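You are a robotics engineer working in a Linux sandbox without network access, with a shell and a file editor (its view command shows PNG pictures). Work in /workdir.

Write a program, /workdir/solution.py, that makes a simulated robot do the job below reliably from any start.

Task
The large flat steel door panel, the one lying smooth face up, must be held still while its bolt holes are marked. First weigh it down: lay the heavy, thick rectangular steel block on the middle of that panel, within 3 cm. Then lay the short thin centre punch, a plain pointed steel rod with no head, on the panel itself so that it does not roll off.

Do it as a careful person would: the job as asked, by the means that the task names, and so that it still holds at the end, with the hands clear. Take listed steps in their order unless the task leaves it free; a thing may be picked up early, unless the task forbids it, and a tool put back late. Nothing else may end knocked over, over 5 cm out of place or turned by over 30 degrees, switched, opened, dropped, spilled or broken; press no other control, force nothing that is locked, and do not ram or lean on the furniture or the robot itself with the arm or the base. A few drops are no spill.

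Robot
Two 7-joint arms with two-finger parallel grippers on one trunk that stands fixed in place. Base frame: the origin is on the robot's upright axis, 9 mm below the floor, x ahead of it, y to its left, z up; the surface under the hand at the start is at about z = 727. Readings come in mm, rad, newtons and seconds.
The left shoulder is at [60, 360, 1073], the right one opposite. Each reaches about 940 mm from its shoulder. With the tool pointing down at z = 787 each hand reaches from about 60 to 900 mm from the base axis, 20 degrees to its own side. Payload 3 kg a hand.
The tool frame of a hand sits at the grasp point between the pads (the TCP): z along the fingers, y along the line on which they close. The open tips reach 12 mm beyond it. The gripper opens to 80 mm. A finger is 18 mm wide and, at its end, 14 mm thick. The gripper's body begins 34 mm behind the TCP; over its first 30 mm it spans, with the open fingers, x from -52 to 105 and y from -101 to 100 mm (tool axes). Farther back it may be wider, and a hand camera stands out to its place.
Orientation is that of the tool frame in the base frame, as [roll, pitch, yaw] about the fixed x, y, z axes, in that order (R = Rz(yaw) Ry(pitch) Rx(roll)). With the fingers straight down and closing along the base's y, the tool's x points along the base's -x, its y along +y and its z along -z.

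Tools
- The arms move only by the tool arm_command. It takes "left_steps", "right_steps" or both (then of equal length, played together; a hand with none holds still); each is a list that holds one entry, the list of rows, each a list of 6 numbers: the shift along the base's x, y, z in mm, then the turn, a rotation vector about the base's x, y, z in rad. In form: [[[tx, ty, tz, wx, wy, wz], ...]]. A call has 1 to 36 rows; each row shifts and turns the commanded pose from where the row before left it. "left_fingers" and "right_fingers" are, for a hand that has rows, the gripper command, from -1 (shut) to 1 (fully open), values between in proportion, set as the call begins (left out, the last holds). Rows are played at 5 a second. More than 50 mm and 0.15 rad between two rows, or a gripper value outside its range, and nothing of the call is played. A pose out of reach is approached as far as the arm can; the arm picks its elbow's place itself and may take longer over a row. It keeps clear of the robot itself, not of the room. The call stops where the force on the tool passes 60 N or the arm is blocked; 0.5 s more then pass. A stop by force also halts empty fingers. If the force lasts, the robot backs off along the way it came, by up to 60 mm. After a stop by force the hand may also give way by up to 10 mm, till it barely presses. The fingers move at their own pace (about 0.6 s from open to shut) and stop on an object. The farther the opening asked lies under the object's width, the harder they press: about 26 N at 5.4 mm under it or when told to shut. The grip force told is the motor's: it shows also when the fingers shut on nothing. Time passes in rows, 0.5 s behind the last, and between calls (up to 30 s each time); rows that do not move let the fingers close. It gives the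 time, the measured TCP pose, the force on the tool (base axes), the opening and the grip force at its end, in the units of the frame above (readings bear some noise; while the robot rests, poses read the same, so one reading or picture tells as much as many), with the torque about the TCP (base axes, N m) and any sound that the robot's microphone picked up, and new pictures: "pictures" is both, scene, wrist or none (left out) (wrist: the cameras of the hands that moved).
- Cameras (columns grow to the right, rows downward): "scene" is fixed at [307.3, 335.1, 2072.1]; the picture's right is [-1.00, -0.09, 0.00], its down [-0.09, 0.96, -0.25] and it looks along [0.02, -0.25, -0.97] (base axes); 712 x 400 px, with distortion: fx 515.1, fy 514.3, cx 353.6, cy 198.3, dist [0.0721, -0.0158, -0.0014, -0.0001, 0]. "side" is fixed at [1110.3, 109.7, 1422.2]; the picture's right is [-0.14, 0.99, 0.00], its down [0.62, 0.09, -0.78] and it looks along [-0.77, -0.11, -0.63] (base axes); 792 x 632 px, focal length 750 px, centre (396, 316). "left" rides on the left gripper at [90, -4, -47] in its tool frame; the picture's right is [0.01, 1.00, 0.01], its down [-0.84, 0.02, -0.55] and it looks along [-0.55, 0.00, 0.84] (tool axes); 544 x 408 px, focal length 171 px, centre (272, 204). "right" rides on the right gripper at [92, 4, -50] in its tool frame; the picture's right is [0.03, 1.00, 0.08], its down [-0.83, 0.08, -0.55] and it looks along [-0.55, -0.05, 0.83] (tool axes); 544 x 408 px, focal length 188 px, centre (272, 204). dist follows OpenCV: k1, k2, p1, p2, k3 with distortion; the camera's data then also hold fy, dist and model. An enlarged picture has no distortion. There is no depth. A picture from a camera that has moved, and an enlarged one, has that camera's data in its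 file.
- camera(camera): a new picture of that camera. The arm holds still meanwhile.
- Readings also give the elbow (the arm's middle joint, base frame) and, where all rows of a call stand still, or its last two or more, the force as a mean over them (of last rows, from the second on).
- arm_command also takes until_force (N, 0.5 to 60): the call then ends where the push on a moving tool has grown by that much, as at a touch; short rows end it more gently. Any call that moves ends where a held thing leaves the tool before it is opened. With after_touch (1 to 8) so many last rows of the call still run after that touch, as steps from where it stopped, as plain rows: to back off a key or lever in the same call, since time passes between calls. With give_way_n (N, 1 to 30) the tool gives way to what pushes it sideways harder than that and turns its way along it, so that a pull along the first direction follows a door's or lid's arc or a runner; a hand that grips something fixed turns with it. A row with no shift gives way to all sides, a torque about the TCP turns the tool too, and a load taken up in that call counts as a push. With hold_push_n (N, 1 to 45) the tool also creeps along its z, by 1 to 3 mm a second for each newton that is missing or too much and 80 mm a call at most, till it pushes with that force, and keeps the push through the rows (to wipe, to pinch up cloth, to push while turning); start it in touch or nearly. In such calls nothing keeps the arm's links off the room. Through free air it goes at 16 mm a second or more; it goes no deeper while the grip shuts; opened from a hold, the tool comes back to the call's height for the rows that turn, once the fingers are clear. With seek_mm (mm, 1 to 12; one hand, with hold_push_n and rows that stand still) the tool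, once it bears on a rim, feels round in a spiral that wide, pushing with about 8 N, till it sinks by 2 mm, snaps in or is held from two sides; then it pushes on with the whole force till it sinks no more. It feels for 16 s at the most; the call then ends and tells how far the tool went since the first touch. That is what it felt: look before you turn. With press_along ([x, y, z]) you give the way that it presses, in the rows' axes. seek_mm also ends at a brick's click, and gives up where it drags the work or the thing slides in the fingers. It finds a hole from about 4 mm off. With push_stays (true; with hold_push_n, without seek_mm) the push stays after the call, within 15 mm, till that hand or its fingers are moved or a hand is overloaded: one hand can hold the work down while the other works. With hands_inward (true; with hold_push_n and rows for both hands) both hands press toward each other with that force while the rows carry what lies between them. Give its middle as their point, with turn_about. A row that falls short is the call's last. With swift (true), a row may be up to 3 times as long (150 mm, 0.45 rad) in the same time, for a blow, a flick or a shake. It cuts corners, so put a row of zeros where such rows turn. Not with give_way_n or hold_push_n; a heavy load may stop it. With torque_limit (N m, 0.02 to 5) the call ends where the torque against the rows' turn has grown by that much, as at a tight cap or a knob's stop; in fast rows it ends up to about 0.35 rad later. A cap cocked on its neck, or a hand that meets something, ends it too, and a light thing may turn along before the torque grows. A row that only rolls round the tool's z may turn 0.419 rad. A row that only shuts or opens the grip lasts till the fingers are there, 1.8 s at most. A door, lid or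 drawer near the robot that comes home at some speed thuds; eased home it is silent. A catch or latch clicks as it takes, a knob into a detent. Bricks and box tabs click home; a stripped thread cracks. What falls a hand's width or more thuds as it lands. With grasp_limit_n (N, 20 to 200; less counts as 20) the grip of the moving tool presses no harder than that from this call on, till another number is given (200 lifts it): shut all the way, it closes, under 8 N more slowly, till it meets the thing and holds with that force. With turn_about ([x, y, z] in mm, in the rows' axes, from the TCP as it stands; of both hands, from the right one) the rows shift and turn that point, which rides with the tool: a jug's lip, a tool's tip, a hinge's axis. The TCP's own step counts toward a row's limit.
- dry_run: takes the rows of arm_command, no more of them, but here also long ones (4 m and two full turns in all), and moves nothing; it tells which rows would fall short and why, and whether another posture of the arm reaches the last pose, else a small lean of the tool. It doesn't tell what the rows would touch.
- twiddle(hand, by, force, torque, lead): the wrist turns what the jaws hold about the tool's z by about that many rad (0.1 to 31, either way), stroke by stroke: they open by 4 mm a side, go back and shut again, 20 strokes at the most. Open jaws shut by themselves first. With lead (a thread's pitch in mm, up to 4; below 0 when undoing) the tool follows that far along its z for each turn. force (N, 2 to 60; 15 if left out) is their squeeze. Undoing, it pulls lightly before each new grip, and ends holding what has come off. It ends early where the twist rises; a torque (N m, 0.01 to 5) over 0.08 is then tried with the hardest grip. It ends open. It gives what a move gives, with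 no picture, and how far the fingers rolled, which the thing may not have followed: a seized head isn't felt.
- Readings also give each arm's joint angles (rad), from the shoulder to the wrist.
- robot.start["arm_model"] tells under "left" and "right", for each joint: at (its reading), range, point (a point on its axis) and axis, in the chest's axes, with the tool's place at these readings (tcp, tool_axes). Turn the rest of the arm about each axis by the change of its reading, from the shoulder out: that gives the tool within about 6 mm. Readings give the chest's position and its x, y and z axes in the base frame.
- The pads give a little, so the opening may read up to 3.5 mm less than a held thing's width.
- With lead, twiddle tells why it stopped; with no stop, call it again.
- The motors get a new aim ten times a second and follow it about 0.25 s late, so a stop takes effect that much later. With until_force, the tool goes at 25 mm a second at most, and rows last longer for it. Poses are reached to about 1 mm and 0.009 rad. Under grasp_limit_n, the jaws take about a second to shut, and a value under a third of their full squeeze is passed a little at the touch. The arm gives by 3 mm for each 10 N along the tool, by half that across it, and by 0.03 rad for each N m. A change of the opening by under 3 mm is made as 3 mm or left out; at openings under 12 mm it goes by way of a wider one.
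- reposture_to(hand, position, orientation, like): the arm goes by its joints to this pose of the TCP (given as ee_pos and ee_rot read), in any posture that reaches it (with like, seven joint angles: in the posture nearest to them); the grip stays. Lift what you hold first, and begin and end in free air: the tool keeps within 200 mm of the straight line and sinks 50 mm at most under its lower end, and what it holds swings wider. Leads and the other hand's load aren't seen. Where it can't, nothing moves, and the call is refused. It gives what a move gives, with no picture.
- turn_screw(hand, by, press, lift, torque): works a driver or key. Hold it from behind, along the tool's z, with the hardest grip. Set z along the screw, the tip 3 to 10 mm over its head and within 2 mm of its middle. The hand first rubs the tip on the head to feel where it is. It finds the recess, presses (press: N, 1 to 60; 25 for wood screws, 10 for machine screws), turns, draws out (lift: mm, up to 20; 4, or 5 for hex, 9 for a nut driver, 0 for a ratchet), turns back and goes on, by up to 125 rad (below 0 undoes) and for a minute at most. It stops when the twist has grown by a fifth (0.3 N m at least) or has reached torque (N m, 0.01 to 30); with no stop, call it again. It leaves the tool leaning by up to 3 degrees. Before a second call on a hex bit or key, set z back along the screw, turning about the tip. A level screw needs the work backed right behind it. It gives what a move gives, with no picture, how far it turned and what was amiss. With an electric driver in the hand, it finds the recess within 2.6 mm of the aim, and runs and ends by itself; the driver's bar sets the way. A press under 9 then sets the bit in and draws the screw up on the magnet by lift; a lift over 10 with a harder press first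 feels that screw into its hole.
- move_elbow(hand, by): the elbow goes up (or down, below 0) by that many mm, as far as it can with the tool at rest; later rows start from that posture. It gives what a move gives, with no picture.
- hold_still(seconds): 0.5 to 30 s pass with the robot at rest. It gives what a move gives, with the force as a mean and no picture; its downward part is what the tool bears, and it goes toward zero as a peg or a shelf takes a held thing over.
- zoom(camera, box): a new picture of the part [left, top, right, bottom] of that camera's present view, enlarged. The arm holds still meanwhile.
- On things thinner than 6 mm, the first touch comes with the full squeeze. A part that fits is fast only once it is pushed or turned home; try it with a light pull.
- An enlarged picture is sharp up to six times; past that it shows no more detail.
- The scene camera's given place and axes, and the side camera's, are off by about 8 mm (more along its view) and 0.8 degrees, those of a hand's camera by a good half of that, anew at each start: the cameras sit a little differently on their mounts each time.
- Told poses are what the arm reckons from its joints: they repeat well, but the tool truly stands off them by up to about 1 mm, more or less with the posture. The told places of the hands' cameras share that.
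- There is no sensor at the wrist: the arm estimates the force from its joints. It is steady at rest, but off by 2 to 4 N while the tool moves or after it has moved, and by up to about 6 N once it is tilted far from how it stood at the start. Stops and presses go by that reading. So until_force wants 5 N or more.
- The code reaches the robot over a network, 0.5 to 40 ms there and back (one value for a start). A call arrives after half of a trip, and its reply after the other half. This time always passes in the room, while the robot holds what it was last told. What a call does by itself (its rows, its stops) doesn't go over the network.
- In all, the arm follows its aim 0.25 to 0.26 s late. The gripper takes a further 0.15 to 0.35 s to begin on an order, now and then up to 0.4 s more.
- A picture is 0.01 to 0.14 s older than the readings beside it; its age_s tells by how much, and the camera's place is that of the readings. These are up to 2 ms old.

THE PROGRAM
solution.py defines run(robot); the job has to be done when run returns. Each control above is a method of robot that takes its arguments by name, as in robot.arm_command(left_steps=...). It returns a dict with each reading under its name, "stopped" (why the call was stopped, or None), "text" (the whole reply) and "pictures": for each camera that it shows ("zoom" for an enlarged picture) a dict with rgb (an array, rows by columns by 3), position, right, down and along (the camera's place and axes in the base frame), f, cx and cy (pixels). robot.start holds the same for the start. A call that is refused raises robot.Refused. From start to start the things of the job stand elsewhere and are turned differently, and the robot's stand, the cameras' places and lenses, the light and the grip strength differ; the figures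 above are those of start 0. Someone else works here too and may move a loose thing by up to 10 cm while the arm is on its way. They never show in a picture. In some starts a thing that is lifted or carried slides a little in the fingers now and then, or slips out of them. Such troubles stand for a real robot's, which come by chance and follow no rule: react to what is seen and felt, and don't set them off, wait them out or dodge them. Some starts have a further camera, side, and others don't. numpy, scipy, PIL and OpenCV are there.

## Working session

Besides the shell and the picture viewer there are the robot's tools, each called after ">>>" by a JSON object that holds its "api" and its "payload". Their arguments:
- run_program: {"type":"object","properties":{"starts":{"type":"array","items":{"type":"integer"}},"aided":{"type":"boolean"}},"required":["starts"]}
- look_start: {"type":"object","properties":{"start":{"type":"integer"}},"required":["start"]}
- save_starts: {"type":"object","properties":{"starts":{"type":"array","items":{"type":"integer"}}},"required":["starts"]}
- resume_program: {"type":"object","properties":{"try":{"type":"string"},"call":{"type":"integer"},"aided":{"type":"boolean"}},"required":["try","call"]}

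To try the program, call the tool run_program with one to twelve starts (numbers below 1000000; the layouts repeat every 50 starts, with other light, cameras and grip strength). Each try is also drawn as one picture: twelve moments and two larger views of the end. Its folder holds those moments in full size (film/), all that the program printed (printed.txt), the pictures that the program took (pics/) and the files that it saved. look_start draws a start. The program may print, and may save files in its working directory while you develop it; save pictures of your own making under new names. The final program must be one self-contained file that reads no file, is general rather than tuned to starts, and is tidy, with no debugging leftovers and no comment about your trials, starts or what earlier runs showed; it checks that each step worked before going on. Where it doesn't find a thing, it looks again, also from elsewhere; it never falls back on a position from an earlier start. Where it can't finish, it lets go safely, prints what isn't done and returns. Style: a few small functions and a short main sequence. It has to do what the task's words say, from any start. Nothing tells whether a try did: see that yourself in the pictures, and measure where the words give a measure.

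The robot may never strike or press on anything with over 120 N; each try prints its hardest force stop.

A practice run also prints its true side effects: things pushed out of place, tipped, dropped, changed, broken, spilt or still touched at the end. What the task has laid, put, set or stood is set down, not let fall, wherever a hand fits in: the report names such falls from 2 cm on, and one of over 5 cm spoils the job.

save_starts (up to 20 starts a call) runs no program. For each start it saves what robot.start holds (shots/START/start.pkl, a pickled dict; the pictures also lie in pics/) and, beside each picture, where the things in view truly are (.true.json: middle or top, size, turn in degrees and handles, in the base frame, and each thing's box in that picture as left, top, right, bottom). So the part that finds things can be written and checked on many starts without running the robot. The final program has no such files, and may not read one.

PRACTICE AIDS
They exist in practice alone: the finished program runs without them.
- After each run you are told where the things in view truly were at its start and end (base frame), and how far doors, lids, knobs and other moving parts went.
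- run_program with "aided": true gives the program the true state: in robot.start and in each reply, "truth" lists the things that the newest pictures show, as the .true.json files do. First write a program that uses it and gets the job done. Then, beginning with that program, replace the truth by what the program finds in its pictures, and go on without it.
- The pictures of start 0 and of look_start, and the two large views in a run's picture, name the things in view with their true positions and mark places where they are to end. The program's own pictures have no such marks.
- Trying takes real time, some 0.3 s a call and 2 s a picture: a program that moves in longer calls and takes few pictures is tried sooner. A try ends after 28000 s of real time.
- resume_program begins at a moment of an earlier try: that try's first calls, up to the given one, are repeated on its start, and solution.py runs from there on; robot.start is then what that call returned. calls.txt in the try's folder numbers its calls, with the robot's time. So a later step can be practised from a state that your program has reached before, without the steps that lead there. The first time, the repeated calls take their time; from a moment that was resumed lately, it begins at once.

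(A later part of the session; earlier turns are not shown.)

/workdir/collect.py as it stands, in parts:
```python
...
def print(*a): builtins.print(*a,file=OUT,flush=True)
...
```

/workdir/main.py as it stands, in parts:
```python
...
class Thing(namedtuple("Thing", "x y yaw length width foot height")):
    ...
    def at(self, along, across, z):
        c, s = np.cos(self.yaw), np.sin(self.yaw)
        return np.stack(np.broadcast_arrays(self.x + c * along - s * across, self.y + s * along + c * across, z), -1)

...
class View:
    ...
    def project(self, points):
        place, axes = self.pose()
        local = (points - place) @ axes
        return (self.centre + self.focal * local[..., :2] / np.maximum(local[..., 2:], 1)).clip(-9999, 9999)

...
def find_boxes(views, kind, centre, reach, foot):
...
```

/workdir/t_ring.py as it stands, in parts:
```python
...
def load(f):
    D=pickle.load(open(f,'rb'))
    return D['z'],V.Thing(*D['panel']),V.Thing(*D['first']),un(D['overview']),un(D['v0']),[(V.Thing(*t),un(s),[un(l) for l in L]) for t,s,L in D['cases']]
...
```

>>> {"api": "run_program", "payload": {"starts": [645895,434831,44439,885695,23600,512579,713242,759227,674945,714581,662404,586424]}}

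```text
start 645895: the program ran to its end; ended at 151 s after 78 calls; force stops 0; side effects: none; picture: runs/037_start645895/film.png
truly, at the start (base frame, mm): steel backing bar middle [326.0, 325.0, 740.0], turned -1.0 degrees; steel cabinet door panel middle [480.0, -75.0, 742.0], turned -92.0 degrees; centre punch middle [448.0, -383.0, 731.0], turned -13.0 degrees; punched disc middle [611.0, 231.0, 728.0], turned -41.0 degrees; old punched disc middle [601.0, 218.0, 728.0], turned -58.0 degrees; punched disc middle [614.0, 252.0, 728.0], turned -44.0 degrees; punched disc middle [598.0, 240.0, 728.0], turned -47.0 degrees; punched disc middle [588.0, 204.0, 728.0], turned -19.0 degrees; old punched disc middle [567.0, 196.0, 728.0], turned -49.0 degrees; punched disc middle [563.0, 188.0, 728.0], turned -54.0 degrees; punched disc middle [559.0, 223.0, 728.0], turned -79.0 degrees; old punched disc middle [555.0, 232.0, 728.0], turned -75.0 degrees; punched disc middle [561.0, 251.0, 728.0], turned -22.0 degrees; punched disc middle [561.0, 263.0, 728.0], turned -63.0 degrees; punched disc middle [549.0, 241.0, 728.0], turned -15.0 degrees; punched disc middle [545.0, 211.0, 728.0], turned 60.0 degrees
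truly, at the end (base frame, mm): steel backing bar middle [493.0, -76.0, 770.0], turned -2.0 degrees; steel cabinet door panel middle [480.0, -76.0, 742.0], turned -92.0 degrees; centre punch middle [488.0, -192.0, 761.0], turned -2.0 degrees; hinge leaf middle [478.0, -636.0, 734.0], turned to 0.0 degrees (shut 0.0, open -180.0); black hinge middle [495.0, -624.0, 731.0], turned -148.0 degrees; sheet offcut middle [523.0, -612.0, 732.0], turned -100.0 degrees; hinge leaf middle [446.0, -653.0, 738.0], turned to -86.8 degrees (shut 0.0, open -180.0); black hinge middle [481.0, -637.0, 732.0], turned -113.0 degrees; black hinge middle [434.0, -648.0, 734.0], turned -153.0 degrees; black hinge middle [432.0, -667.0, 743.0], turned -21.0 degrees; hinge leaf middle [504.0, -638.0, 733.0], turned to -18.2 degrees (shut 0.0, open -180.0); hinge leaf middle [430.0, -670.0, 743.0], turned to 0.0 degrees (shut 0.0, open -180.0); hinge leaf middle [419.0, -661.0, 739.0], turned to 0.0 degrees (shut 0.0, open -180.0); black hinge middle [443.0, -646.0, 728.0], turned -153.0 degrees; black hinge middle [422.0, -662.0, 737.0], turned -139.0 degrees; hinge leaf middle [537.0, -646.0, 741.0], turned to 0.0 degrees (shut 0.0, open -180.0)
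truly, parts that move: front bolt guide slides from 27 (shut) to 80 (open) mm: 38.8 at the start, 27.2 to 78.8 on the way, 27.2 at the end; hinge leaf turns from 0 (shut) to -180 (open) degrees: 0 at the start, 0 to 0 on the way, 0 at the end; hinge leaf turns from 0 (shut) to -180 (open) degrees: 0 at the start, 0 to 0 on the way, 0 at the end; hinge leaf turns from 0 (shut) to -180 (open) degrees: -86.8 at the start, -86.8 to -86.8 on the way, -86.8 at the end; hinge leaf turns from 0 (shut) to -180 (open) degrees: 0 at the start, 0 to 0 on the way, 0 at the end; hinge leaf turns from 0 (shut) to -180 (open) degrees: 0 at the start, 0 to 0 on the way, 0 at the end; hinge leaf turns from 0 (shut) to -180 (open) degrees: -58.9 at the start, -58.9 to -58.9 on the way, -58.9 at the end; left drawer slides from 0 (shut) to 310 (open) mm: 0 at the start, 0 to 0 on the way, 0 at the end
Done.

start 434831: the program ran to its end; ended at 152 s after 78 calls; force stops 0; side effects: none; picture: runs/037_start434831/film.png
truly, at the start (base frame, mm): 
truly, at the end (base frame, mm): steel backing bar middle [499.0, -124.0, 842.0], turned -5.0 degrees; steel cabinet door panel middle [500.0, -124.0, 812.0], turned -95.0 degrees; centre punch middle [489.0, -254.0, 832.0], turned -5.0 degrees; sheet offcut middle [513.0, -712.0, 801.0], turned -103.0 degrees; black hinge middle [480.0, -722.0, 799.0], turned -151.0 degrees; front bolt guide middle [681.0, -633.0, 844.0], slid to 42.4 (shut 30.0, open 87.0); hinge leaf middle [462.0, -735.0, 802.0], turned to 0.0 degrees (shut 0.0, open -180.0); black hinge middle [464.0, -736.0, 800.0], turned -117.0 degrees; spare bolt guide middle [657.0, -598.0, 800.0], turned 160.0 degrees; hinge leaf middle [490.0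, -739.0, 802.0], turned to -18.7 degrees (shut 0.0, open -180.0); hinge leaf middle [525.0, -727.0, 799.0], turned to 0.0 degrees (shut 0.0, open -180.0); hinge leaf middle [427.0, -749.0, 806.0], turned to -87.3 degrees (shut 0.0, open -180.0); black hinge middle [412.0, -744.0, 802.0], turned -152.0 degrees; black hinge middle [491.0, -740.0, 796.0], turned -154.0 degrees; black hinge middle [424.0, -743.0, 796.0], turned -155.0 degrees; hinge leaf middle [414.0, -746.0, 800.0], turned to 0.0 degrees (shut 0.0, open -180.0)
truly, parts that move: front bolt guide slides from 30 (shut) to 87 (open) mm: 42.4 at the start, 29.7 to 47.5 on the way, 42.4 at the end; hinge leaf turns from 0 (shut) to -180 (open) degrees: 0 at the start, 0 to 0 on the way, 0 at the end; hinge leaf turns from 0 (shut) to -180 (open) degrees: 0 at the start, 0 to 0 on the way, 0 at the end; rear bolt guide slides from -87 (shut) to -22 (open) mm: -73.9 at the start, -73.9 to -73.9 on the way, -73.9 at the end; hinge leaf turns from 0 (shut) to -180 (open) degrees: 0 at the start, 0 to 0 on the way, 0 at the end; hinge leaf turns from 0 (shut) to -180 (open) degrees: -18.7 at the start, -18.7 to -18.7 on the way, -18.7 at the end; hinge leaf turns from 0 (shut) to -180 (open) degrees: -87.3 at the start, -87.3 to -87.3 on the way, -87.3 at the end; hinge leaf turns from 0 (shut) to -180 (open) degrees: 0 at the start, 0 to 0 on the way, 0 at the end
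Done.

start 44439: the program ran to its end; ended at 181 s after 96 calls; force stops 0; side effects: none; picture: runs/037_start44439/film.png
truly, at the start (base frame, mm): 
truly, at the end (base frame, mm): steel backing bar middle [517.0, -74.0, 788.0], turned -3.0 degrees; steel cabinet door panel middle [515.0, -75.0, 760.0], turned -93.0 degrees; centre punch middle [510.0, -198.0, 779.0], turned -3.0 degrees; hinge leaf middle [462.0, -665.0, 755.0], turned to -87.0 degrees (shut 0.0, open -180.0); hinge leaf middle [495.0, -650.0, 751.0], turned to 0.0 degrees (shut 0.0, open -180.0); black hinge middle [451.0, -660.0, 751.0], turned -155.0 degrees; black hinge middle [513.0, -637.0, 747.0], turned -150.0 degrees; black hinge middle [498.0, -651.0, 749.0], turned -115.0 degrees; black hinge middle [447.0, -680.0, 759.0], turned -24.0 degrees; sheet offcut middle [543.0, -627.0, 749.0], turned -101.0 degrees; hinge leaf middle [435.0, -674.0, 755.0], turned to 0.0 degrees (shut 0.0, open -180.0); hinge leaf middle [445.0, -683.0, 759.0], turned to 0.0 degrees (shut 0.0, open -180.0); black hinge middle [437.0, -675.0, 754.0], turned -141.0 degrees; black hinge middle [459.0, -659.0, 745.0], turned -155.0 degrees; hinge leaf middle [522.0, -653.0, 750.0], turned to -19.4 degrees (shut 0.0, open -180.0); small tin middle [414.0, 696.0, 773.0], turned -93.0 degrees
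truly, parts that move: front bolt guide slides from 28 (shut) to 82 (open) mm: 39.8 at the start, 27.9 to 80.9 on the way, 27.9 at the end; hinge leaf turns from 0 (shut) to -180 (open) degrees: 0 at the start, 0 to 0 on the way, 0 at the end; rear bolt guide slides from -82 (shut) to -20 (open) mm: -69.5 at the start, -69.5 to -69.5 on the way, -69.5 at the end; hinge leaf turns from 0 (shut) to -180 (open) degrees: 0 at the start, 0 to 0 on the way, 0 at the end; hinge leaf turns from 0 (shut) to -180 (open) degrees: 0 at the start, 0 to 0 on the way, 0 at the end; hinge leaf turns from 0 (shut) to -180 (open) degrees: 0 at the start, 0 to 0 on the way, 0 at the end; hinge leaf turns from 0 (shut) to -180 (open) degrees: -19.4 at the start, -19.4 to -19.4 on the way, -19.4 at the end; hinge leaf turns from 0 (shut) to -180 (open) degrees: -87 at the start, -87 to -87 on the way, -87 at the end
The centre punch wasn't gripped where it was seen; looking again.
Done.

start 885695: the program ran to its end; ended at 148 s after 78 calls; force stops 0; side effects: none; picture: runs/037_start885695/film.png
truly, at the start (base frame, mm): steel backing bar middle [326.0, 325.0, 740.0], turned -1.0 degrees; steel cabinet door panel middle [480.0, -75.0, 742.0], turned -92.0 degrees; centre punch middle [448.0, -383.0, 731.0], turned -13.0 degrees; punched disc middle [508.0, 278.0, 728.0], turned -49.0 degrees; ball-pein hammer middle [636.0, -438.0, 739.0], turned 37.0 degrees; spare bolt guide middle [673.0, -459.0, 732.0], turned 4.0 degrees; hole punch middle [737.0, -140.0, 735.0], turned -36.0 degrees; spare bolt guide middle [649.0, -501.0, 732.0], turned -17.0 degrees; front bolt guide middle [673.0, -531.0, 772.0], slid to 38.8 (shut 27.0, open 80.0);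 spare bolt guide middle [696.0, -519.0, 762.0], turned -13.0 degrees; pencil stub middle [780.0, -282.0, 731.0], turned 165.0 degrees; front bolt guide middle [676.0, -540.0, 758.0], slid to 27.2 (shut 27.0, open 80.0); front bolt guide middle [721.0, -482.0, 738.0], slid to 27.4 (shut 27.0, open 80.0); rear bolt guide middle [709.0, -503.0, 736.0], slid to -67.7 (shut -80.0, open -20.0); sheet offcut middle [523.0, -612.0, 732.0], turned -100.0 degrees; front bolt guide middle [768.0, -419.0, 734.0], slid to 78.8 (shut 27.0, open 80.0)
truly, at the end (base frame, mm): steel backing bar middle [481.0, -75.0, 770.0], turned -1.0 degrees; steel cabinet door panel middle [480.0, -76.0, 742.0], turned -92.0 degrees; centre punch middle [478.0, -196.0, 761.0], turned -2.0 degrees; hinge leaf middle [478.0, -636.0, 734.0], turned to 0.0 degrees (shut 0.0, open -180.0); black hinge middle [495.0, -624.0, 731.0], turned -148.0 degrees; sheet offcut middle [523.0, -612.0, 732.0], turned -100.0 degrees; hinge leaf middle [446.0, -653.0, 738.0], turned to -86.8 degrees (shut 0.0, open -180.0); black hinge middle [481.0, -637.0, 732.0], turned -113.0 degrees; black hinge middle [434.0, -648.0, 734.0], turned -153.0 degrees; hinge leaf middle [504.0, -638.0, 733.0], turned to -18.2 degrees (shut 0.0, open -180.0); black hinge middle [432.0, -667.0, 743.0], turned -21.0 degrees; hinge leaf middle [419.0, -661.0, 739.0], turned to 0.0 degrees (shut 0.0, open -180.0); black hinge middle [443.0, -646.0, 728.0], turned -153.0 degrees; hinge leaf middle [430.0, -670.0, 743.0], turned to 0.0 degrees (shut 0.0, open -180.0); hinge leaf middle [436.0, -650.0, 731.0], turned to -14.4 degrees (shut 0.0, open -180.0); black hinge middle [422.0, -662.0, 737.0], turned -139.0 degrees
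truly, parts that move: front bolt guide slides from 27 (shut) to 80 (open) mm: 38.8 at the start, 27.2 to 78.8 on the way, 27.2 at the end; rear bolt guide slides from -80 (shut) to -20 (open) mm: -67.7 at the start, -67.7 to -67.7 on the way, -67.7 at the end; hinge leaf turns from 0 (shut) to -180 (open) degrees: 0 at the start, 0 to 0 on the way, 0 at the end; hinge leaf turns from 0 (shut) to -180 (open) degrees: -86.8 at the start, -86.8 to -86.8 on the way, -86.8 at the end; hinge leaf turns from 0 (shut) to -180 (open) degrees: 0 at the start, 0 to 0 on the way, 0 at the end; hinge leaf turns from 0 (shut) to -180 (open) degrees: 0 at the start, 0 to 0 on the way, 0 at the end; hinge leaf turns from 0 (shut) to -180 (open) degrees: -18.2 at the start, -18.2 to -18.2 on the way, -18.2 at the end; hinge leaf turns from 0 (shut) to -180 (open) degrees: 0 at the start, 0 to 0 on the way, 0 at the end
Done.

start 23600: the program ran to its end; ended at 149 s after 77 calls; force stops 0; side effects: none; picture: runs/037_start23600/film.png
truly, at the start (base frame, mm): steel backing bar middle [420.0, 335.0, 739.0], turned -21.0 degrees; steel cabinet door panel middle [517.0, -52.0, 742.0], turned -91.0 degrees; centre punch middle [477.0, -357.0, 731.0], turned -4.0 degrees; punched disc middle [643.0, 250.0, 728.0], turned -40.0 degrees; old punched disc middle [599.0, 234.0, 728.0], turned -127.0 degrees; punched disc middle [630.0, 258.0, 728.0], turned -47.0 degrees; punched disc middle [579.0, 203.0, 728.0], turned -87.0 degrees; punched disc middle [646.0, 270.0, 728.0], turned -44.0 degrees; punched disc middle [590.0, 241.0, 728.0], turned -75.0 degrees; old punched disc middle [588.0, 250.0, 728.0], turned -75.0 degrees; old punched disc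 middle [573.0, 244.0, 728.0], turned -38.0 degrees; punched disc middle [593.0, 269.0, 728.0], turned -22.0 degrees; punched disc middle [582.0, 259.0, 728.0], turned -15.0 degrees; old punched disc middle [570.0, 255.0, 728.0], turned 105.0 degrees; old punched disc middle [583.0, 270.0, 728.0], turned 122.0 degrees; punched disc middle [594.0, 280.0, 728.0], turned -62.0 degrees
truly, at the end (base frame, mm): steel backing bar middle [520.0, -50.0, 769.0], turned -1.0 degrees; steel cabinet door panel middle [517.0, -52.0, 742.0], turned -91.0 degrees; centre punch middle [514.0, -168.0, 760.0], turned -1.0 degrees; hinge leaf middle [490.0, -617.0, 737.0], turned to -87.3 degrees (shut 0.0, open -180.0); black hinge middle [476.0, -613.0, 733.0], turned -149.0 degrees; hinge leaf middle [463.0, -626.0, 733.0], turned to 0.0 degrees (shut 0.0, open -180.0); hinge leaf middle [520.0, -602.0, 733.0], turned to 0.0 degrees (shut 0.0, open -180.0); black hinge middle [487.0, -611.0, 728.0], turned -151.0 degrees; hinge leaf middle [473.0, -637.0, 736.0], turned to 0.0 degrees (shut 0.0, open -180.0); hinge leaf middle [447.0, -634.0, 733.0], turned to 0.0 degrees (shut 0.0, open -180.0); black hinge middle [536.0, -589.0, 730.0], turned -148.0 degrees; black hinge middle [429.0, -648.0, 735.0], turned -52.0 degrees; hinge leaf middle [546.0, -604.0, 733.0], turned to -16.7 degrees (shut 0.0, open -180.0); hinge leaf middle [435.0, -643.0, 731.0], turned to -58.0 degrees (shut 0.0, open -180.0); hinge leaf middle [526.0, -642.0, 740.0], turned to 0.0 degrees (shut 0.0, open -180.0); sheet offcut middle [565.0, -579.0, 732.0], turned -99.0 degrees
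truly, parts that move: front bolt guide slides from 27 (shut) to 78 (open) mm: 38.1 at the start, 26.7 to 77.3 on the way, 26.7 at the end; hinge leaf turns from 0 (shut) to -180 (open) degrees: 0 at the start, 0 to 0 on the way, 0 at the end; hinge leaf turns from 0 (shut) to -180 (open) degrees: -16.7 at the start, -16.7 to -16.7 on the way, -16.7 at the end; hinge leaf turns from 0 (shut) to -180 (open) degrees: -87.3 at the start, -87.3 to -87.3 on the way, -87.3 at the end; hinge leaf turns from 0 (shut) to -180 (open) degrees: 0 at the start, 0 to 0 on the way, 0 at the end; hinge leaf turns from 0 (shut) to -180 (open) degrees: 0 at the start, 0 to 0 on the way, 0 at the end; kitchen scale tare button slides from 0 (shut) to 2 (open) mm: -0 at the start, -0 to -0 on the way, -0 at the end; left drawer slides from 0 (shut) to 304 (open) mm: 0 at the start, 0 to 0 on the way, 0 at the end
Done.

start 512579: the program ran to its end; ended at 158 s after 78 calls; force stops 0; side effects: none; picture: runs/037_start512579/film.png
truly, at the start (base frame, mm): steel backing bar middle [362.0, 600.0, 805.0], turned -10.0 degrees; steel cabinet door panel middle [551.0, 3.0, 807.0], turned -85.0 degrees; centre punch middle [535.0, -324.0, 795.0], turned 3.0 degrees; punched disc middle [548.0, 381.0, 791.0], turned -70.0 degrees; punched disc middle [539.0, 390.0, 791.0], turned 137.0 degrees; punched disc middle [544.0, 353.0, 791.0], turned -35.0 degrees; old punched disc middle [540.0, 452.0, 791.0], turned -47.0 degrees; punched disc middle [658.0, 374.0, 791.0], turned -38.0 degrees; punched disc middle [528.0, 301.0, 791.0], turned -43.0 degrees; old punched disc middle [481.0, 318.0, 791.0], turned -100.0 degrees; hole punch middle [834.0, -52.0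, 800.0], turned 35.0 degrees; ball-pein hammer middle [763.0, -373.0, 804.0], turned 44.0 degrees; pencil stub middle [902.0, -186.0, 795.0], turned 172.0 degrees; short door panel middle [821.0, 602.0, 860.0], turned -79.0 degrees; spare bolt guide middle [807.0, -391.0, 796.0], turned 10.0 degrees; short door panel middle [828.0, 633.0, 906.0], turned -81.0 degrees
truly, at the end (base frame, mm): 
truly, parts that move: hinge leaf turns from 0 (shut) to -180 (open) degrees: 0 at the start, 0 to 0 on the way, 0 at the end; hinge leaf turns from 0 (shut) to -180 (open) degrees: -86.9 at the start, -86.9 to -86.9 on the way, -86.9 at the end; hinge leaf turns from 0 (shut) to -180 (open) degrees: 0 at the start, 0 to 0 on the way, 0 at the end; hinge leaf turns from 0 (shut) to -180 (open) degrees: 0 at the start, 0 to 0 on the way, 0 at the end; hinge leaf turns from 0 (shut) to -180 (open) degrees: 0 at the start, 0 to 0 on the way, 0 at the end; hinge leaf turns from 0 (shut) to -180 (open) degrees: 0 at the start, 0 to 0 on the way, 0 at the end; left drawer slides from 0 (shut) to 338 (open) mm: 51.1 at the start, 51.1 to 51.1 on the way, 51.1 at the end; front bolt guide slides from 30 (shut) to 87 (open) mm: 42.4 at the start, 29.7 to 42.4 on the way, 29.7 at the end
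Done.

start 713242: the program ran to its end; ended at 152 s after 78 calls; force stops 0; side effects: none; picture: runs/037_start713242/film.png
truly, at the start (base frame, mm): steel backing bar middle [467.0, 505.0, 838.0], turned -24.0 degrees; steel cabinet door panel middle [505.0, -80.0, 841.0], turned -94.0 degrees; centre punch middle [450.0, -434.0, 828.0], turned -3.0 degrees; old punched disc middle [602.0, 217.0, 824.0], turned -40.0 degrees; punched disc middle [603.0, 233.0, 824.0], turned -63.0 degrees; old punched disc middle [609.0, 256.0, 824.0], turned -77.0 degrees; old punched disc middle [576.0, 235.0, 824.0], turned -27.0 degrees; punched disc middle [653.0, 268.0, 824.0], turned -50.0 degrees; punched disc middle [599.0, 272.0, 824.0], turned -18.0 degrees; old punched disc middle [585.0, 268.0, 824.0], turned -78.0 degrees; punched disc middle [612.0, 282.0, 824.0], turned -25.0 degrees; old punched disc middle [600.0, 284.0, 824.0], turned -61.0 degrees; old punched disc middle [588.0, 279.0, 824.0], turned -94.0 degrees; punched disc middle [614.0, 295.0, 824.0], turned -65.0 degrees; old punched disc middle [577.0, 280.0, 824.0], turned -30.0 degrees; punched disc middle [584.0, 292.0, 824.0], turned -23.0 degrees
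truly, at the end (base frame, mm): steel backing bar middle [518.0, -81.0, 871.0], turned -4.0 degrees; steel cabinet door panel middle [505.0, -80.0, 841.0], turned -94.0 degrees; centre punch middle [509.0, -213.0, 862.0], turned -4.0 degrees; sheet offcut middle [525.0, -686.0, 829.0], turned -102.0 degrees; black hinge middle [492.0, -698.0, 827.0], turned -151.0 degrees; old punched disc middle [565.0, 379.0, 824.0], turned -56.0 degrees; hinge leaf middle [473.0, -711.0, 831.0], turned to 0.0 degrees (shut 0.0, open -180.0); black hinge middle [476.0, -712.0, 829.0], turned -116.0 degrees; hinge leaf middle [436.0, -728.0, 836.0], turned to -86.8 degrees (shut 0.0, open -180.0); hinge leaf middle [502.0, -715.0, 830.0], turned to -17.3 degrees (shut 0.0, open -180.0); black hinge middle [423.0, -722.0, 832.0], turned -156.0 degrees; hinge leaf middle [539.0, -702.0, 827.0], turned to 0.0 degrees (shut 0.0, open -180.0); black hinge middle [433.0, -720.0, 825.0], turned -156.0 degrees; hinge leaf middle [425.0, -724.0, 827.0], turned to -13.9 degrees (shut 0.0, open -180.0); black hinge middle [503.0, -716.0, 825.0], turned -153.0 degrees; black hinge middle [419.0, -743.0, 841.0], turned -24.0 degrees
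truly, parts that move: front bolt guide slides from 31 (shut) to 90 (open) mm: 43.7 at the start, 30.6 to 88.8 on the way, 88.8 at the end; hinge leaf turns from 0 (shut) to -180 (open) degrees: 0 at the start, 0 to 0 on the way, 0 at the end; hinge leaf turns from 0 (shut) to -180 (open) degrees: 0 at the start, 0 to 0 on the way, 0 at the end; hinge leaf turns from 0 (shut) to -180 (open) degrees: -86.8 at the start, -86.8 to -86.8 on the way, -86.8 at the end; hinge leaf turns from 0 (shut) to -180 (open) degrees: -17.3 at the start, -17.3 to -17.3 on the way, -17.3 at the end; hinge leaf turns from 0 (shut) to -180 (open) degrees: 0 at the start, 0 to 0 on the way, 0 at the end; hinge leaf turns from 0 (shut) to -180 (open) degrees: 0 at the start, 0 to 0 on the way, 0 at the end; hinge leaf turns from 0 (shut) to -180 (open) degrees: 0 at the start, 0 to 0 on the way, 0 at the end
Done.

start 759227: the program ran to its end; ended at 148 s after 77 calls; force stops 0; side effects: none; picture: runs/037_start759227/film.png
truly, at the start (base frame, mm): steel backing bar middle [374.0, 484.0, 822.0], turned 14.0 degrees; steel cabinet door panel middle [485.0, -24.0, 825.0], turned -90.0 degrees; centre punch middle [460.0, -373.0, 812.0], turned 3.0 degrees; punched disc middle [481.0, 290.0, 809.0], turned -113.0 degrees; punched disc middle [490.0, 296.0, 809.0], turned -69.0 degrees; old punched disc middle [567.0, 319.0, 809.0], turned 155.0 degrees; punched disc middle [454.0, 290.0, 809.0], turned 3.0 degrees; old punched disc middle [535.0, 326.0, 809.0], turned -73.0 degrees; old punched disc middle [467.0, 306.0, 809.0], turned -33.0 degrees; punched disc middle [549.0, 331.0, 809.0], turned 167.0 degrees; old punched disc middle [489.0, 329.0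, 809.0], turned -42.0 degrees; old punched disc middle [526.0, 337.0, 809.0], turned -25.0 degrees; old punched disc middle [514.0, 337.0, 809.0], turned -52.0 degrees; old punched disc middle [549.0, 342.0, 809.0], turned -56.0 degrees; punched disc middle [561.0, 341.0, 809.0], turned -20.0 degrees; punched disc middle [533.0, 349.0, 809.0], turned -18.0 degrees
truly, at the end (base frame, mm): steel backing bar middle [487.0, -23.0, 855.0], turned 1.0 degrees; steel cabinet door panel middle [485.0, -24.0, 825.0], turned -90.0 degrees; centre punch middle [489.0, -159.0, 846.0], turned 0.0 degrees; old punched disc middle [506.0, 433.0, 809.0], turned -51.0 degrees; old punched disc middle [522.0, 439.0, 809.0], turned -85.0 degrees; punched disc middle [543.0, 434.0, 809.0], turned -59.0 degrees; hinge leaf middle [473.0, -665.0, 820.0], turned to -87.2 degrees (shut 0.0, open -180.0); old punched disc middle [516.0, 410.0, 809.0], turned -44.0 degrees; hinge leaf middle [506.0, -647.0, 815.0], turned to 0.0 degrees (shut 0.0, open -180.0); black hinge middle [524.0, -632.0, 811.0], turned -146.0 degrees; black hinge middle [457.0, -661.0, 815.0], turned -146.0 degrees; black hinge middle [509.0, -648.0, 813.0], turned -111.0 degrees; hinge leaf middle [459.0, -663.0, 813.0], turned to 0.0 degrees (shut 0.0, open -180.0); sheet offcut middle [556.0, -619.0, 813.0], turned -98.0 degrees; black hinge middle [469.0, -659.0, 809.0], turned -149.0 degrees; old punched disc middle [506.0, 392.0, 809.0], turned -48.0 degrees
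truly, parts that move: front bolt guide slides from 30 (shut) to 89 (open) mm: 43.2 at the start, 30.3 to 43.2 on the way, 30.3 at the end; hinge leaf turns from 0 (shut) to -180 (open) degrees: 0 at the start, 0 to 0 on the way, 0 at the end; hinge leaf turns from 0 (shut) to -180 (open) degrees: 0 at the start, 0 to 0 on the way, 0 at the end; hinge leaf turns from 0 (shut) to -180 (open) degrees: -17.9 at the start, -17.9 to -17.9 on the way, -17.9 at the end; hinge leaf turns from 0 (shut) to -180 (open) degrees: 0 at the start, 0 to 0 on the way, 0 at the end; rear bolt guide slides from -89 (shut) to -22 (open) mm: -53.2 at the start, -53.2 to -53.2 on the way, -53.2 at the end; hinge leaf turns from 0 (shut) to -180 (open) degrees: -87.2 at the start, -87.2 to -87.2 on the way, -87.2 at the end; hinge leaf turns from 0 (shut) to -180 (open) degrees: 0 at the start, 0 to 0 on the way, 0 at the end
Done.

start 674945: the program ran to its end; ended at 153 s after 78 calls; force stops 0; side effects: none; picture: runs/037_start674945/film.png
truly, at the start (base frame, mm): steel backing bar middle [326.0, 325.0, 740.0], turned -1.0 degrees; steel cabinet door panel middle [480.0, -75.0, 742.0], turned -92.0 degrees; centre punch middle [448.0, -383.0, 731.0], turned -13.0 degrees; front bolt guide middle [673.0, -531.0, 772.0], slid to 38.8 (shut 27.0, open 80.0); spare bolt guide middle [673.0, -459.0, 732.0], turned 4.0 degrees; ball-pein hammer middle [636.0, -438.0, 739.0], turned 37.0 degrees; punched disc middle [508.0, 278.0, 728.0], turned -49.0 degrees; spare bolt guide middle [696.0, -519.0, 762.0], turned -13.0 degrees; spare bolt guide middle [649.0, -501.0, 732.0], turned -17.0 degrees; front bolt guide middle [676.0, -540.0, 758.0], slid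 to 27.2 (shut 27.0, open 80.0); sliding bolt middle [704.0, -572.0, 778.0], turned 167.0 degrees; spare bolt guide middle [671.0, -587.0, 785.0], turned -71.0 degrees; sliding bolt middle [739.0, -493.0, 764.0], turned 93.0 degrees; front bolt guide middle [721.0, -482.0, 738.0], slid to 27.4 (shut 27.0, open 80.0); rear bolt guide middle [709.0, -503.0, 736.0], slid to -67.7 (shut -80.0, open -20.0); front bolt guide middle [672.0, -607.0, 779.0], slid to 43.6 (shut 27.0, open 80.0)
truly, at the end (base frame, mm): steel backing bar middle [483.0, -76.0, 770.0], turned -2.0 degrees; steel cabinet door panel middle [480.0, -75.0, 742.0], turned -92.0 degrees; centre punch middle [474.0, -191.0, 761.0], turned -2.0 degrees; hinge leaf middle [478.0, -636.0, 734.0], turned to 0.0 degrees (shut 0.0, open -180.0); sheet offcut middle [523.0, -612.0, 732.0], turned -100.0 degrees; black hinge middle [495.0, -624.0, 731.0], turned -148.0 degrees; hinge leaf middle [446.0, -653.0, 738.0], turned to -86.8 degrees (shut 0.0, open -180.0); black hinge middle [481.0, -637.0, 732.0], turned -113.0 degrees; black hinge middle [434.0, -648.0, 734.0], turned -153.0 degrees; black hinge middle [432.0, -667.0, 743.0], turned -21.0 degrees; hinge leaf middle [504.0, -638.0, 733.0], turned to -18.2 degrees (shut 0.0, open -180.0); hinge leaf middle [430.0, -670.0, 743.0], turned to 0.0 degrees (shut 0.0, open -180.0); hinge leaf middle [419.0, -661.0, 739.0], turned to 0.0 degrees (shut 0.0, open -180.0); black hinge middle [422.0, -662.0, 737.0], turned -139.0 degrees; hinge leaf middle [537.0, -646.0, 741.0], turned to 0.0 degrees (shut 0.0, open -180.0); black hinge middle [443.0, -646.0, 728.0], turned -153.0 degrees
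truly, parts that move: front bolt guide slides from 27 (shut) to 80 (open) mm: 38.8 at the start, 27.2 to 78.8 on the way, 78.8 at the end; rear bolt guide slides from -80 (shut) to -20 (open) mm: -67.7 at the start, -67.7 to -67.7 on the way, -67.7 at the end; hinge leaf turns from 0 (shut) to -180 (open) degrees: 0 at the start, 0 to 0 on the way, 0 at the end; hinge leaf turns from 0 (shut) to -180 (open) degrees: 0 at the start, 0 to 0 on the way, 0 at the end; hinge leaf turns from 0 (shut) to -180 (open) degrees: 0 at the start, 0 to 0 on the way, 0 at the end; hinge leaf turns from 0 (shut) to -180 (open) degrees: 0 at the start, 0 to 0 on the way, 0 at the end; hinge leaf turns from 0 (shut) to -180 (open) degrees: -86.8 at the start, -86.8 to -86.8 on the way, -86.8 at the end; hinge leaf turns from 0 (shut) to -180 (open) degrees: -18.2 at the start, -18.2 to -18.2 on the way, -18.2 at the end
Done.

start 714581: the program ran to its end; ended at 171 s after 88 calls; force stops 0; side effects: none; picture: runs/037_start714581/film.png
truly, at the start (base frame, mm): 
truly, at the end (base frame, mm): steel backing bar middle [498.0, -123.0, 842.0], turned -5.0 degrees; steel cabinet door panel middle [500.0, -124.0, 812.0], turned -95.0 degrees; centre punch middle [488.0, -252.0, 832.0], turned -5.0 degrees; small tin middle [415.0, 697.0, 824.0], turned -95.0 degrees; sheet offcut middle [513.0, -712.0, 801.0], turned -103.0 degrees; black hinge middle [481.0, -722.0, 799.0], turned -151.0 degrees; front bolt guide middle [681.0, -633.0, 844.0], slid to 42.4 (shut 30.0, open 87.0); hinge leaf middle [462.0, -735.0, 802.0], turned to 0.0 degrees (shut 0.0, open -180.0); black hinge middle [464.0, -736.0, 800.0], turned -117.0 degrees; spare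 bolt guide middle [657.0, -598.0, 800.0], turned 160.0 degrees; hinge leaf middle [490.0, -739.0, 802.0], turned to -18.7 degrees (shut 0.0, open -180.0); hinge leaf middle [525.0, -727.0, 799.0], turned to 0.0 degrees (shut 0.0, open -180.0); hinge leaf middle [427.0, -749.0, 806.0], turned to -87.3 degrees (shut 0.0, open -180.0); black hinge middle [412.0, -744.0, 802.0], turned -152.0 degrees; black hinge middle [424.0, -743.0, 796.0], turned -155.0 degrees; black hinge middle [491.0, -740.0, 796.0], turned -154.0 degrees
truly, parts that move: front bolt guide slides from 30 (shut) to 87 (open) mm: 42.4 at the start, 29.7 to 42.4 on the way, 42.4 at the end; hinge leaf turns from 0 (shut) to -180 (open) degrees: 0 at the start, 0 to 0 on the way, 0 at the end; hinge leaf turns from 0 (shut) to -180 (open) degrees: -18.7 at the start, -18.7 to -18.7 on the way, -18.7 at the end; hinge leaf turns from 0 (shut) to -180 (open) degrees: 0 at the start, 0 to 0 on the way, 0 at the end; hinge leaf turns from 0 (shut) to -180 (open) degrees: -87.3 at the start, -87.3 to -87.3 on the way, -87.3 at the end; rear bolt guide slides from -87 (shut) to -22 (open) mm: -73.9 at the start, -73.9 to -73.9 on the way, -73.9 at the end; hinge leaf turns from 0 (shut) to -180 (open) degrees: 0 at the start, 0 to 0 on the way, 0 at the end
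The centre punch wasn't gripped where it was seen; looking again.
Done.

start 662404: the program ran to its end; ended at 156 s after 79 calls; force stops 0; side effects: none; picture: runs/037_start662404/film.png
truly, at the start (base frame, mm): 
truly, at the end (base frame, mm): steel backing bar middle [510.0, 36.0, 788.0], turned 4.0 degrees; steel cabinet door panel middle [511.0, 36.0, 760.0], turned -86.0 degrees; centre punch middle [519.0, -83.0, 779.0], turned 4.0 degrees; black hinge middle [477.0, -587.0, 753.0], turned -46.0 degrees; hinge leaf middle [495.0, -571.0, 751.0], turned to 0.0 degrees (shut 0.0, open -180.0); hinge leaf middle [510.0, -561.0, 751.0], turned to 0.0 degrees (shut 0.0, open -180.0); black hinge middle [496.0, -572.0, 749.0], turned -136.0 degrees; hinge leaf middle [483.0, -582.0, 749.0], turned to -58.6 degrees (shut 0.0, open -180.0); black hinge middle [523.0, -546.0, 751.0], turned -143.0 degrees; hinge leaf middle [522.0, -571.0, 754.0], turned to 0.0 degrees (shut 0.0, open -180.0); hinge leaf middle [537.0, -549.0, 755.0], turned to -87.4 degrees (shut 0.0, open -180.0); black hinge middle [524.0, -568.0, 753.0], turned -40.0 degrees; old punched disc middle [504.0, 454.0, 745.0], turned -48.0 degrees; black hinge middle [534.0, -543.0, 746.0], turned -146.0 degrees; black hinge middle [498.0, -615.0, 753.0], turned -29.0 degrees; old punched disc middle [517.0, 460.0, 746.0], turned -81.0 degrees
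truly, parts that move: hinge leaf turns from 0 (shut) to -180 (open) degrees: 0 at the start, 0 to 0 on the way, 0 at the end; hinge leaf turns from 0 (shut) to -180 (open) degrees: -20.3 at the start, -20.3 to -20.3 on the way, -20.3 at the end; hinge leaf turns from 0 (shut) to -180 (open) degrees: 0 at the start, 0 to 0 on the way, 0 at the end; hinge leaf turns from 0 (shut) to -180 (open) degrees: 0 at the start, 0 to 0 on the way, 0 at the end; hinge leaf turns from 0 (shut) to -180 (open) degrees: -87.4 at the start, -87.4 to -87.4 on the way, -87.4 at the end; hinge leaf turns from 0 (shut) to -180 (open) degrees: 0 at the start, 0 to 0 on the way, 0 at the end; hinge leaf turns from 0 (shut) to -180 (open) degrees: 0 at the start, 0 to 0 on the way, 0 at the end; hinge leaf turns from 0 (shut) to -180 (open) degrees: 0 at the start, 0 to 0 on the way, 0 at the end
Done.

start 586424: the program ran to its end; ended at 153 s after 78 calls; force stops 2, the hardest at 60 N; side effects: none; picture: runs/037_start586424/film.png
truly, at the start (base frame, mm): steel backing bar middle [337.0, 544.0, 736.0], turned -10.0 degrees; steel cabinet door panel middle [473.0, 8.0, 739.0], turned -88.0 degrees; centre punch middle [460.0, -290.0, 728.0], turned -4.0 degrees; old punched disc middle [457.0, 315.0, 724.0], turned -72.0 degrees; punched disc middle [479.0, 357.0, 724.0], turned -46.0 degrees; punched disc middle [486.0, 348.0, 724.0], turned -72.0 degrees; punched disc middle [478.0, 367.0, 724.0], turned -57.0 degrees; punched disc middle [507.0, 339.0, 724.0], turned -17.0 degrees; old punched disc middle [504.0, 351.0, 724.0], turned -85.0 degrees; old punched disc middle [510.0, 318.0, 724.0], turned -72.0 degrees; old punched disc middle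 [502.0, 366.0, 724.0], turned -49.0 degrees; old punched disc middle [493.0, 378.0, 724.0], turned -19.0 degrees; punched disc middle [511.0, 359.0, 724.0], turned -64.0 degrees; punched disc middle [481.0, 396.0, 724.0], turned -50.0 degrees; punched disc middle [522.0, 323.0, 724.0], turned 168.0 degrees; old punched disc middle [522.0, 333.0, 724.0], turned -55.0 degrees
truly, at the end (base frame, mm): steel backing bar middle [473.0, 10.0, 766.0], turned 2.0 degrees; steel cabinet door panel middle [473.0, 8.0, 739.0], turned -88.0 degrees; centre punch middle [476.0, -108.0, 757.0], turned 2.0 degrees; hinge leaf middle [475.0, -559.0, 734.0], turned to -87.1 degrees (shut 0.0, open -180.0); black hinge middle [461.0, -556.0, 730.0], turned -146.0 degrees; hinge leaf middle [459.0, -579.0, 733.0], turned to 0.0 degrees (shut 0.0, open -180.0); hinge leaf middle [448.0, -570.0, 730.0], turned to 0.0 degrees (shut 0.0, open -180.0); black hinge middle [461.0, -577.0, 731.0], turned -41.0 degrees; hinge leaf middle [504.0, -543.0, 730.0], turned to 0.0 degrees (shut 0.0, open -180.0); hinge leaf middle [512.0, -582.0, 737.0], turned to 0.0 degrees (shut 0.0, open -180.0); hinge leaf middle [432.0, -579.0, 730.0], turned to 0.0 degrees (shut 0.0, open -180.0); black hinge middle [471.0, -554.0, 725.0], turned -148.0 degrees; hinge leaf middle [511.0, -606.0, 742.0], turned to 0.0 degrees (shut 0.0, open -180.0); black hinge middle [434.0, -580.0, 728.0], turned -139.0 degrees; black hinge middle [513.0, -584.0, 735.0], turned -118.0 degrees; black hinge middle [415.0, -594.0, 732.0], turned -49.0 degrees
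truly, parts that move: front bolt guide slides from 27 (shut) to 78 (open) mm: 38.2 at the start, 26.8 to 42.9 on the way, 38.2 at the end; hinge leaf turns from 0 (shut) to -180 (open) degrees: 0 at the start, 0 to 0 on the way, 0 at the end; hinge leaf turns from 0 (shut) to -180 (open) degrees: 0 at the start, 0 to 0 on the way, 0 at the end; hinge leaf turns from 0 (shut) to -180 (open) degrees: 0 at the start, 0 to 0 on the way, 0 at the end; hinge leaf turns from 0 (shut) to -180 (open) degrees: -18.4 at the start, -18.4 to -18.4 on the way, -18.4 at the end; hinge leaf turns from 0 (shut) to -180 (open) degrees: -87.1 at the start, -87.1 to -87.1 on the way, -87.1 at the end; hinge leaf turns from 0 (shut) to -180 (open) degrees: 0 at the start, 0 to 0 on the way, 0 at the end; rear bolt guide slides from -78 (shut) to -19 (open) mm: -66.6 at the start, -66.6 to -66.6 on the way, -66.6 at the end
Done.
```

View /workdir/runs/037_start512579/film.png

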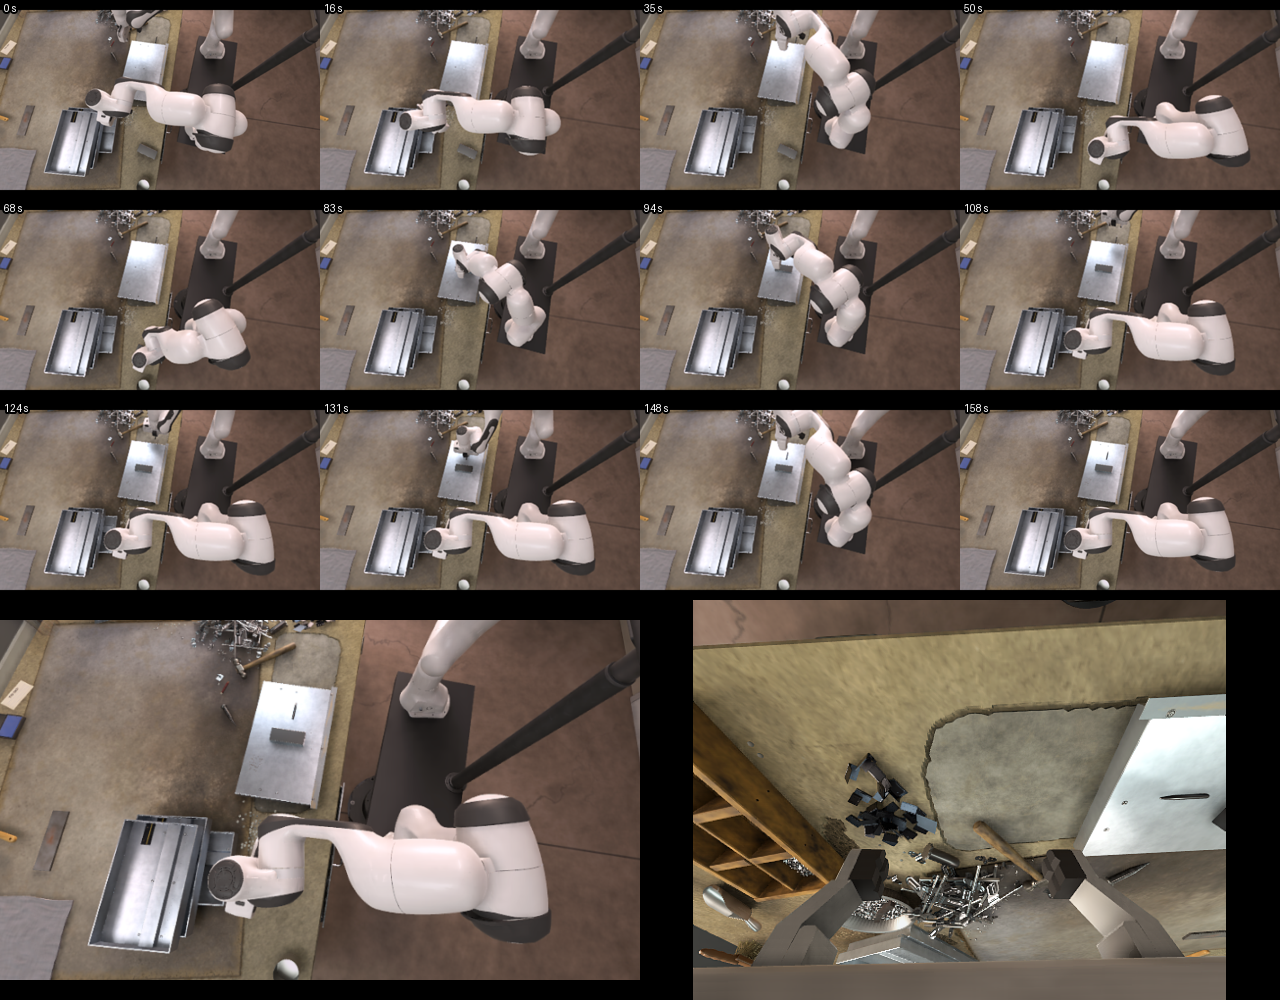

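```bash
cd /workdir && cat t49.py; ls runs/037_start645895/pics | grep png | tr '\n' ' '; ls *.py
```

```text
import sys,glob,json,numpy as np,cv2,t_lv,main as V
from PIL import Image
def load(d):
    vs,hi=t_lv.views(d);z=np.mean([V.calibrate(vs[a:a+5],hi-270) for a in (0,5)])
    M={'r':vs[0].mount,'l':vs[5].mount}
    fs=[f for f in sorted(glob.glob(f'runs/{d}/pics/*.json')) if '/000_' not in f]
    W=[t_lv.mk(f,M[f.split('_')[-1][0]]) for f in fs]
    for w,f in zip(W,fs): w.name=f.split('/')[-1][:-5]
    return W,z
if __name__=='__main__':
    W,z=load(sys.argv[1]);print(z)
    for i,w in enumerate(W):
        if i>=19: print(i,w.name,w.tcp.round())
000_left.png 000_right.png 000_scene.png 000_side.png 001_right.png 003_right.png 005_right.png 008_right.png 010_right.png 011_left.png 013_left.png 016_left.png 018_left.png 021_left.png 024_right.png 026_right.png 030_left.png 032_left.png 040_left.png 052_right.png 054_right.png 057_right.png 059_right.png 062_right.png 064_right.png 079_right.png 081_right.png 083_right.png 086_right.png 088_right.png 090_right.png 093_right.png 095_right.png carry.py
chg.py
collect.py
data.py
dbg.py
dbg2.py
drop.py
main.py
main_t.py
main_v1.py
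main_v2.py
main_v3.py
main_v4.py
main_v5.py
mont.py
near.py
probe_tail.py
rec.py
rim.py
ring.py
solution.py
solution_prev.py
summ.py
t45.py
t49.py
t49b.py
t49c.py
t_all.py
t_box.py
t_box2.py
t_bx.py
t_bx2.py
t_bx3.py
t_cal.py
t_cal40.py
t_chg.py
t_chg2.py
t_chg3.py
t_dbg.py
t_feat.py
t_fp.py
t_fp2.py
t_grip.py
t_lean.py
t_lv.py
t_lv2.py
t_miss.py
t_o.py
t_pb.py
t_reach.py
t_ring.py
t_rod.py
t_see.py
t_show.py
t_single.py
t_var.py
t_w.py
t_w2.py
variants.py
vis.py
```

```bash
cd /workdir && cat > t_end.py <<'E'
import numpy as np, cv2, t49, main as V
from PIL import Image
def s(t): return "(%.1f %.1f yaw %.0f L%.0f W%.0f h%.0f)" % (t.x,t.y,np.degrees(t.yaw),t.length,t.width,t.height)
ims=[]
for d,true in (("037_start512579",(551,3)),("037_start645895",(480,-75)),("037_start713242",(505,-80))):
    W,z=t49.load(d); print(d,"true panel",true,"z %.1f"%z)
    for name,pair in (("first",W[10:12]),("second",W[15:17]),("last",W[-4:-2])):
        r=sorted(V.find_boxes(pair,V.PANEL,true,130,z),reverse=True); print("  panel",name,*["%.2f %s"%(a,s(b)) for a,b in r[:2]])
        if name=="first" and d!="037_start512579":
            v=pair[1]; im=np.array(Image.open(f"runs/{d}/pics/{v.name}.png").convert("RGB")); b=r[0][1]
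            p=v.project(b.at(np.array([1,1,-1,-1])*b.length/2,np.array([1,-1,-1,1])*b.width/2,b.top))
            cv2.polylines(im,[p.round().astype(np.int32)],True,(255,0,0)); ims.append(im)
    a,b=max(V.find_boxes(W[-2:],V.BLOCK,true,130,r[0][1].top)); print("  block %.2f"%a,s(b),"off true middle %.1f"%np.linalg.norm(b.xy-true))
Image.fromarray(np.hstack(ims)).save("end_fit.png")
E
python3 t_end.py
```

```text
037_start512579 true panel (551, 3) z 791.0
  panel first 0.40 (550.8 3.1 yaw 95 L510 W322 h34) 0.02 (568.1 -31.5 yaw 94 L588 W298 h31)
  panel second 0.37 (551.5 3.5 yaw 95 L516 W326 h31) -0.00 (567.1 -31.5 yaw 94 L583 W297 h33)
  panel last 0.36 (550.7 3.0 yaw 95 L512 W324 h33) -0.00 (632.3 -106.1 yaw 4 L469 W284 h31)
  block 0.37 (552.6 2.6 yaw 5 L139 W54 h27) off true middle 1.7
037_start645895 true panel (480, -75) z 725.9
  panel first 0.22 (491.3 -74.4 yaw 88 L468 W271 h33) 0.03 (448.5 -73.1 yaw 88 L468 W357 h33)
  panel second 0.17 (491.3 -74.7 yaw 88 L468 W271 h33) -0.02 (448.6 -73.5 yaw 88 L464 W353 h35)
  panel last 0.19 (491.3 -74.4 yaw 88 L468 W271 h33) -0.00 (448.3 -73.5 yaw 88 L464 W352 h35)
  block 0.29 (491.5 -74.6 yaw 178 L125 W48 h25) off true middle 11.5
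037_start713242 true panel (505, -80) z 824.2
  panel first 0.32 (507.3 -78.0 yaw 86 L537 W340 h28) 0.31 (519.1 -79.8 yaw 86 L528 W306 h34)
  panel second 0.31 (507.7 -77.9 yaw 86 L538 W339 h28) 0.29 (519.5 -79.5 yaw 86 L528 W307 h33)
  panel last 0.30 (506.9 -78.1 yaw 86 L536 W338 h29) 0.29 (519.2 -79.1 yaw 86 L530 W307 h32)
  block 0.31 (521.3 -79.5 yaw 176 L149 W60 h24) off true middle 16.3
```

View /workdir/end_fit.png

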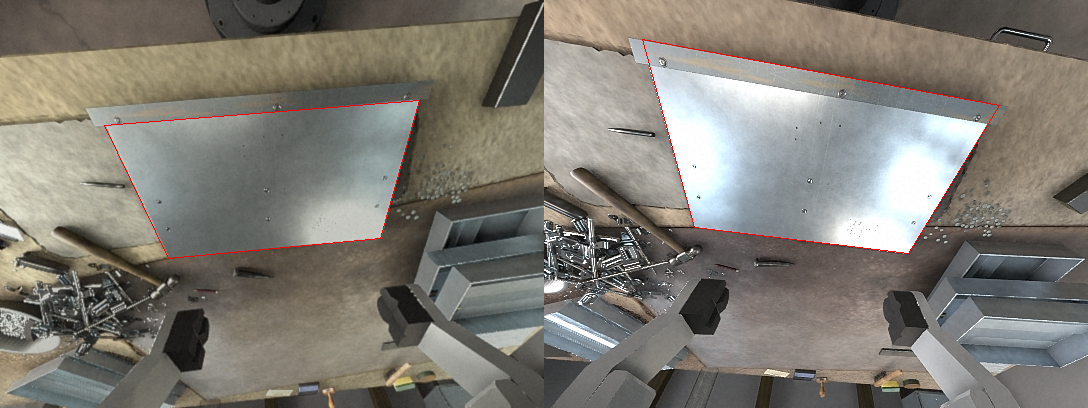

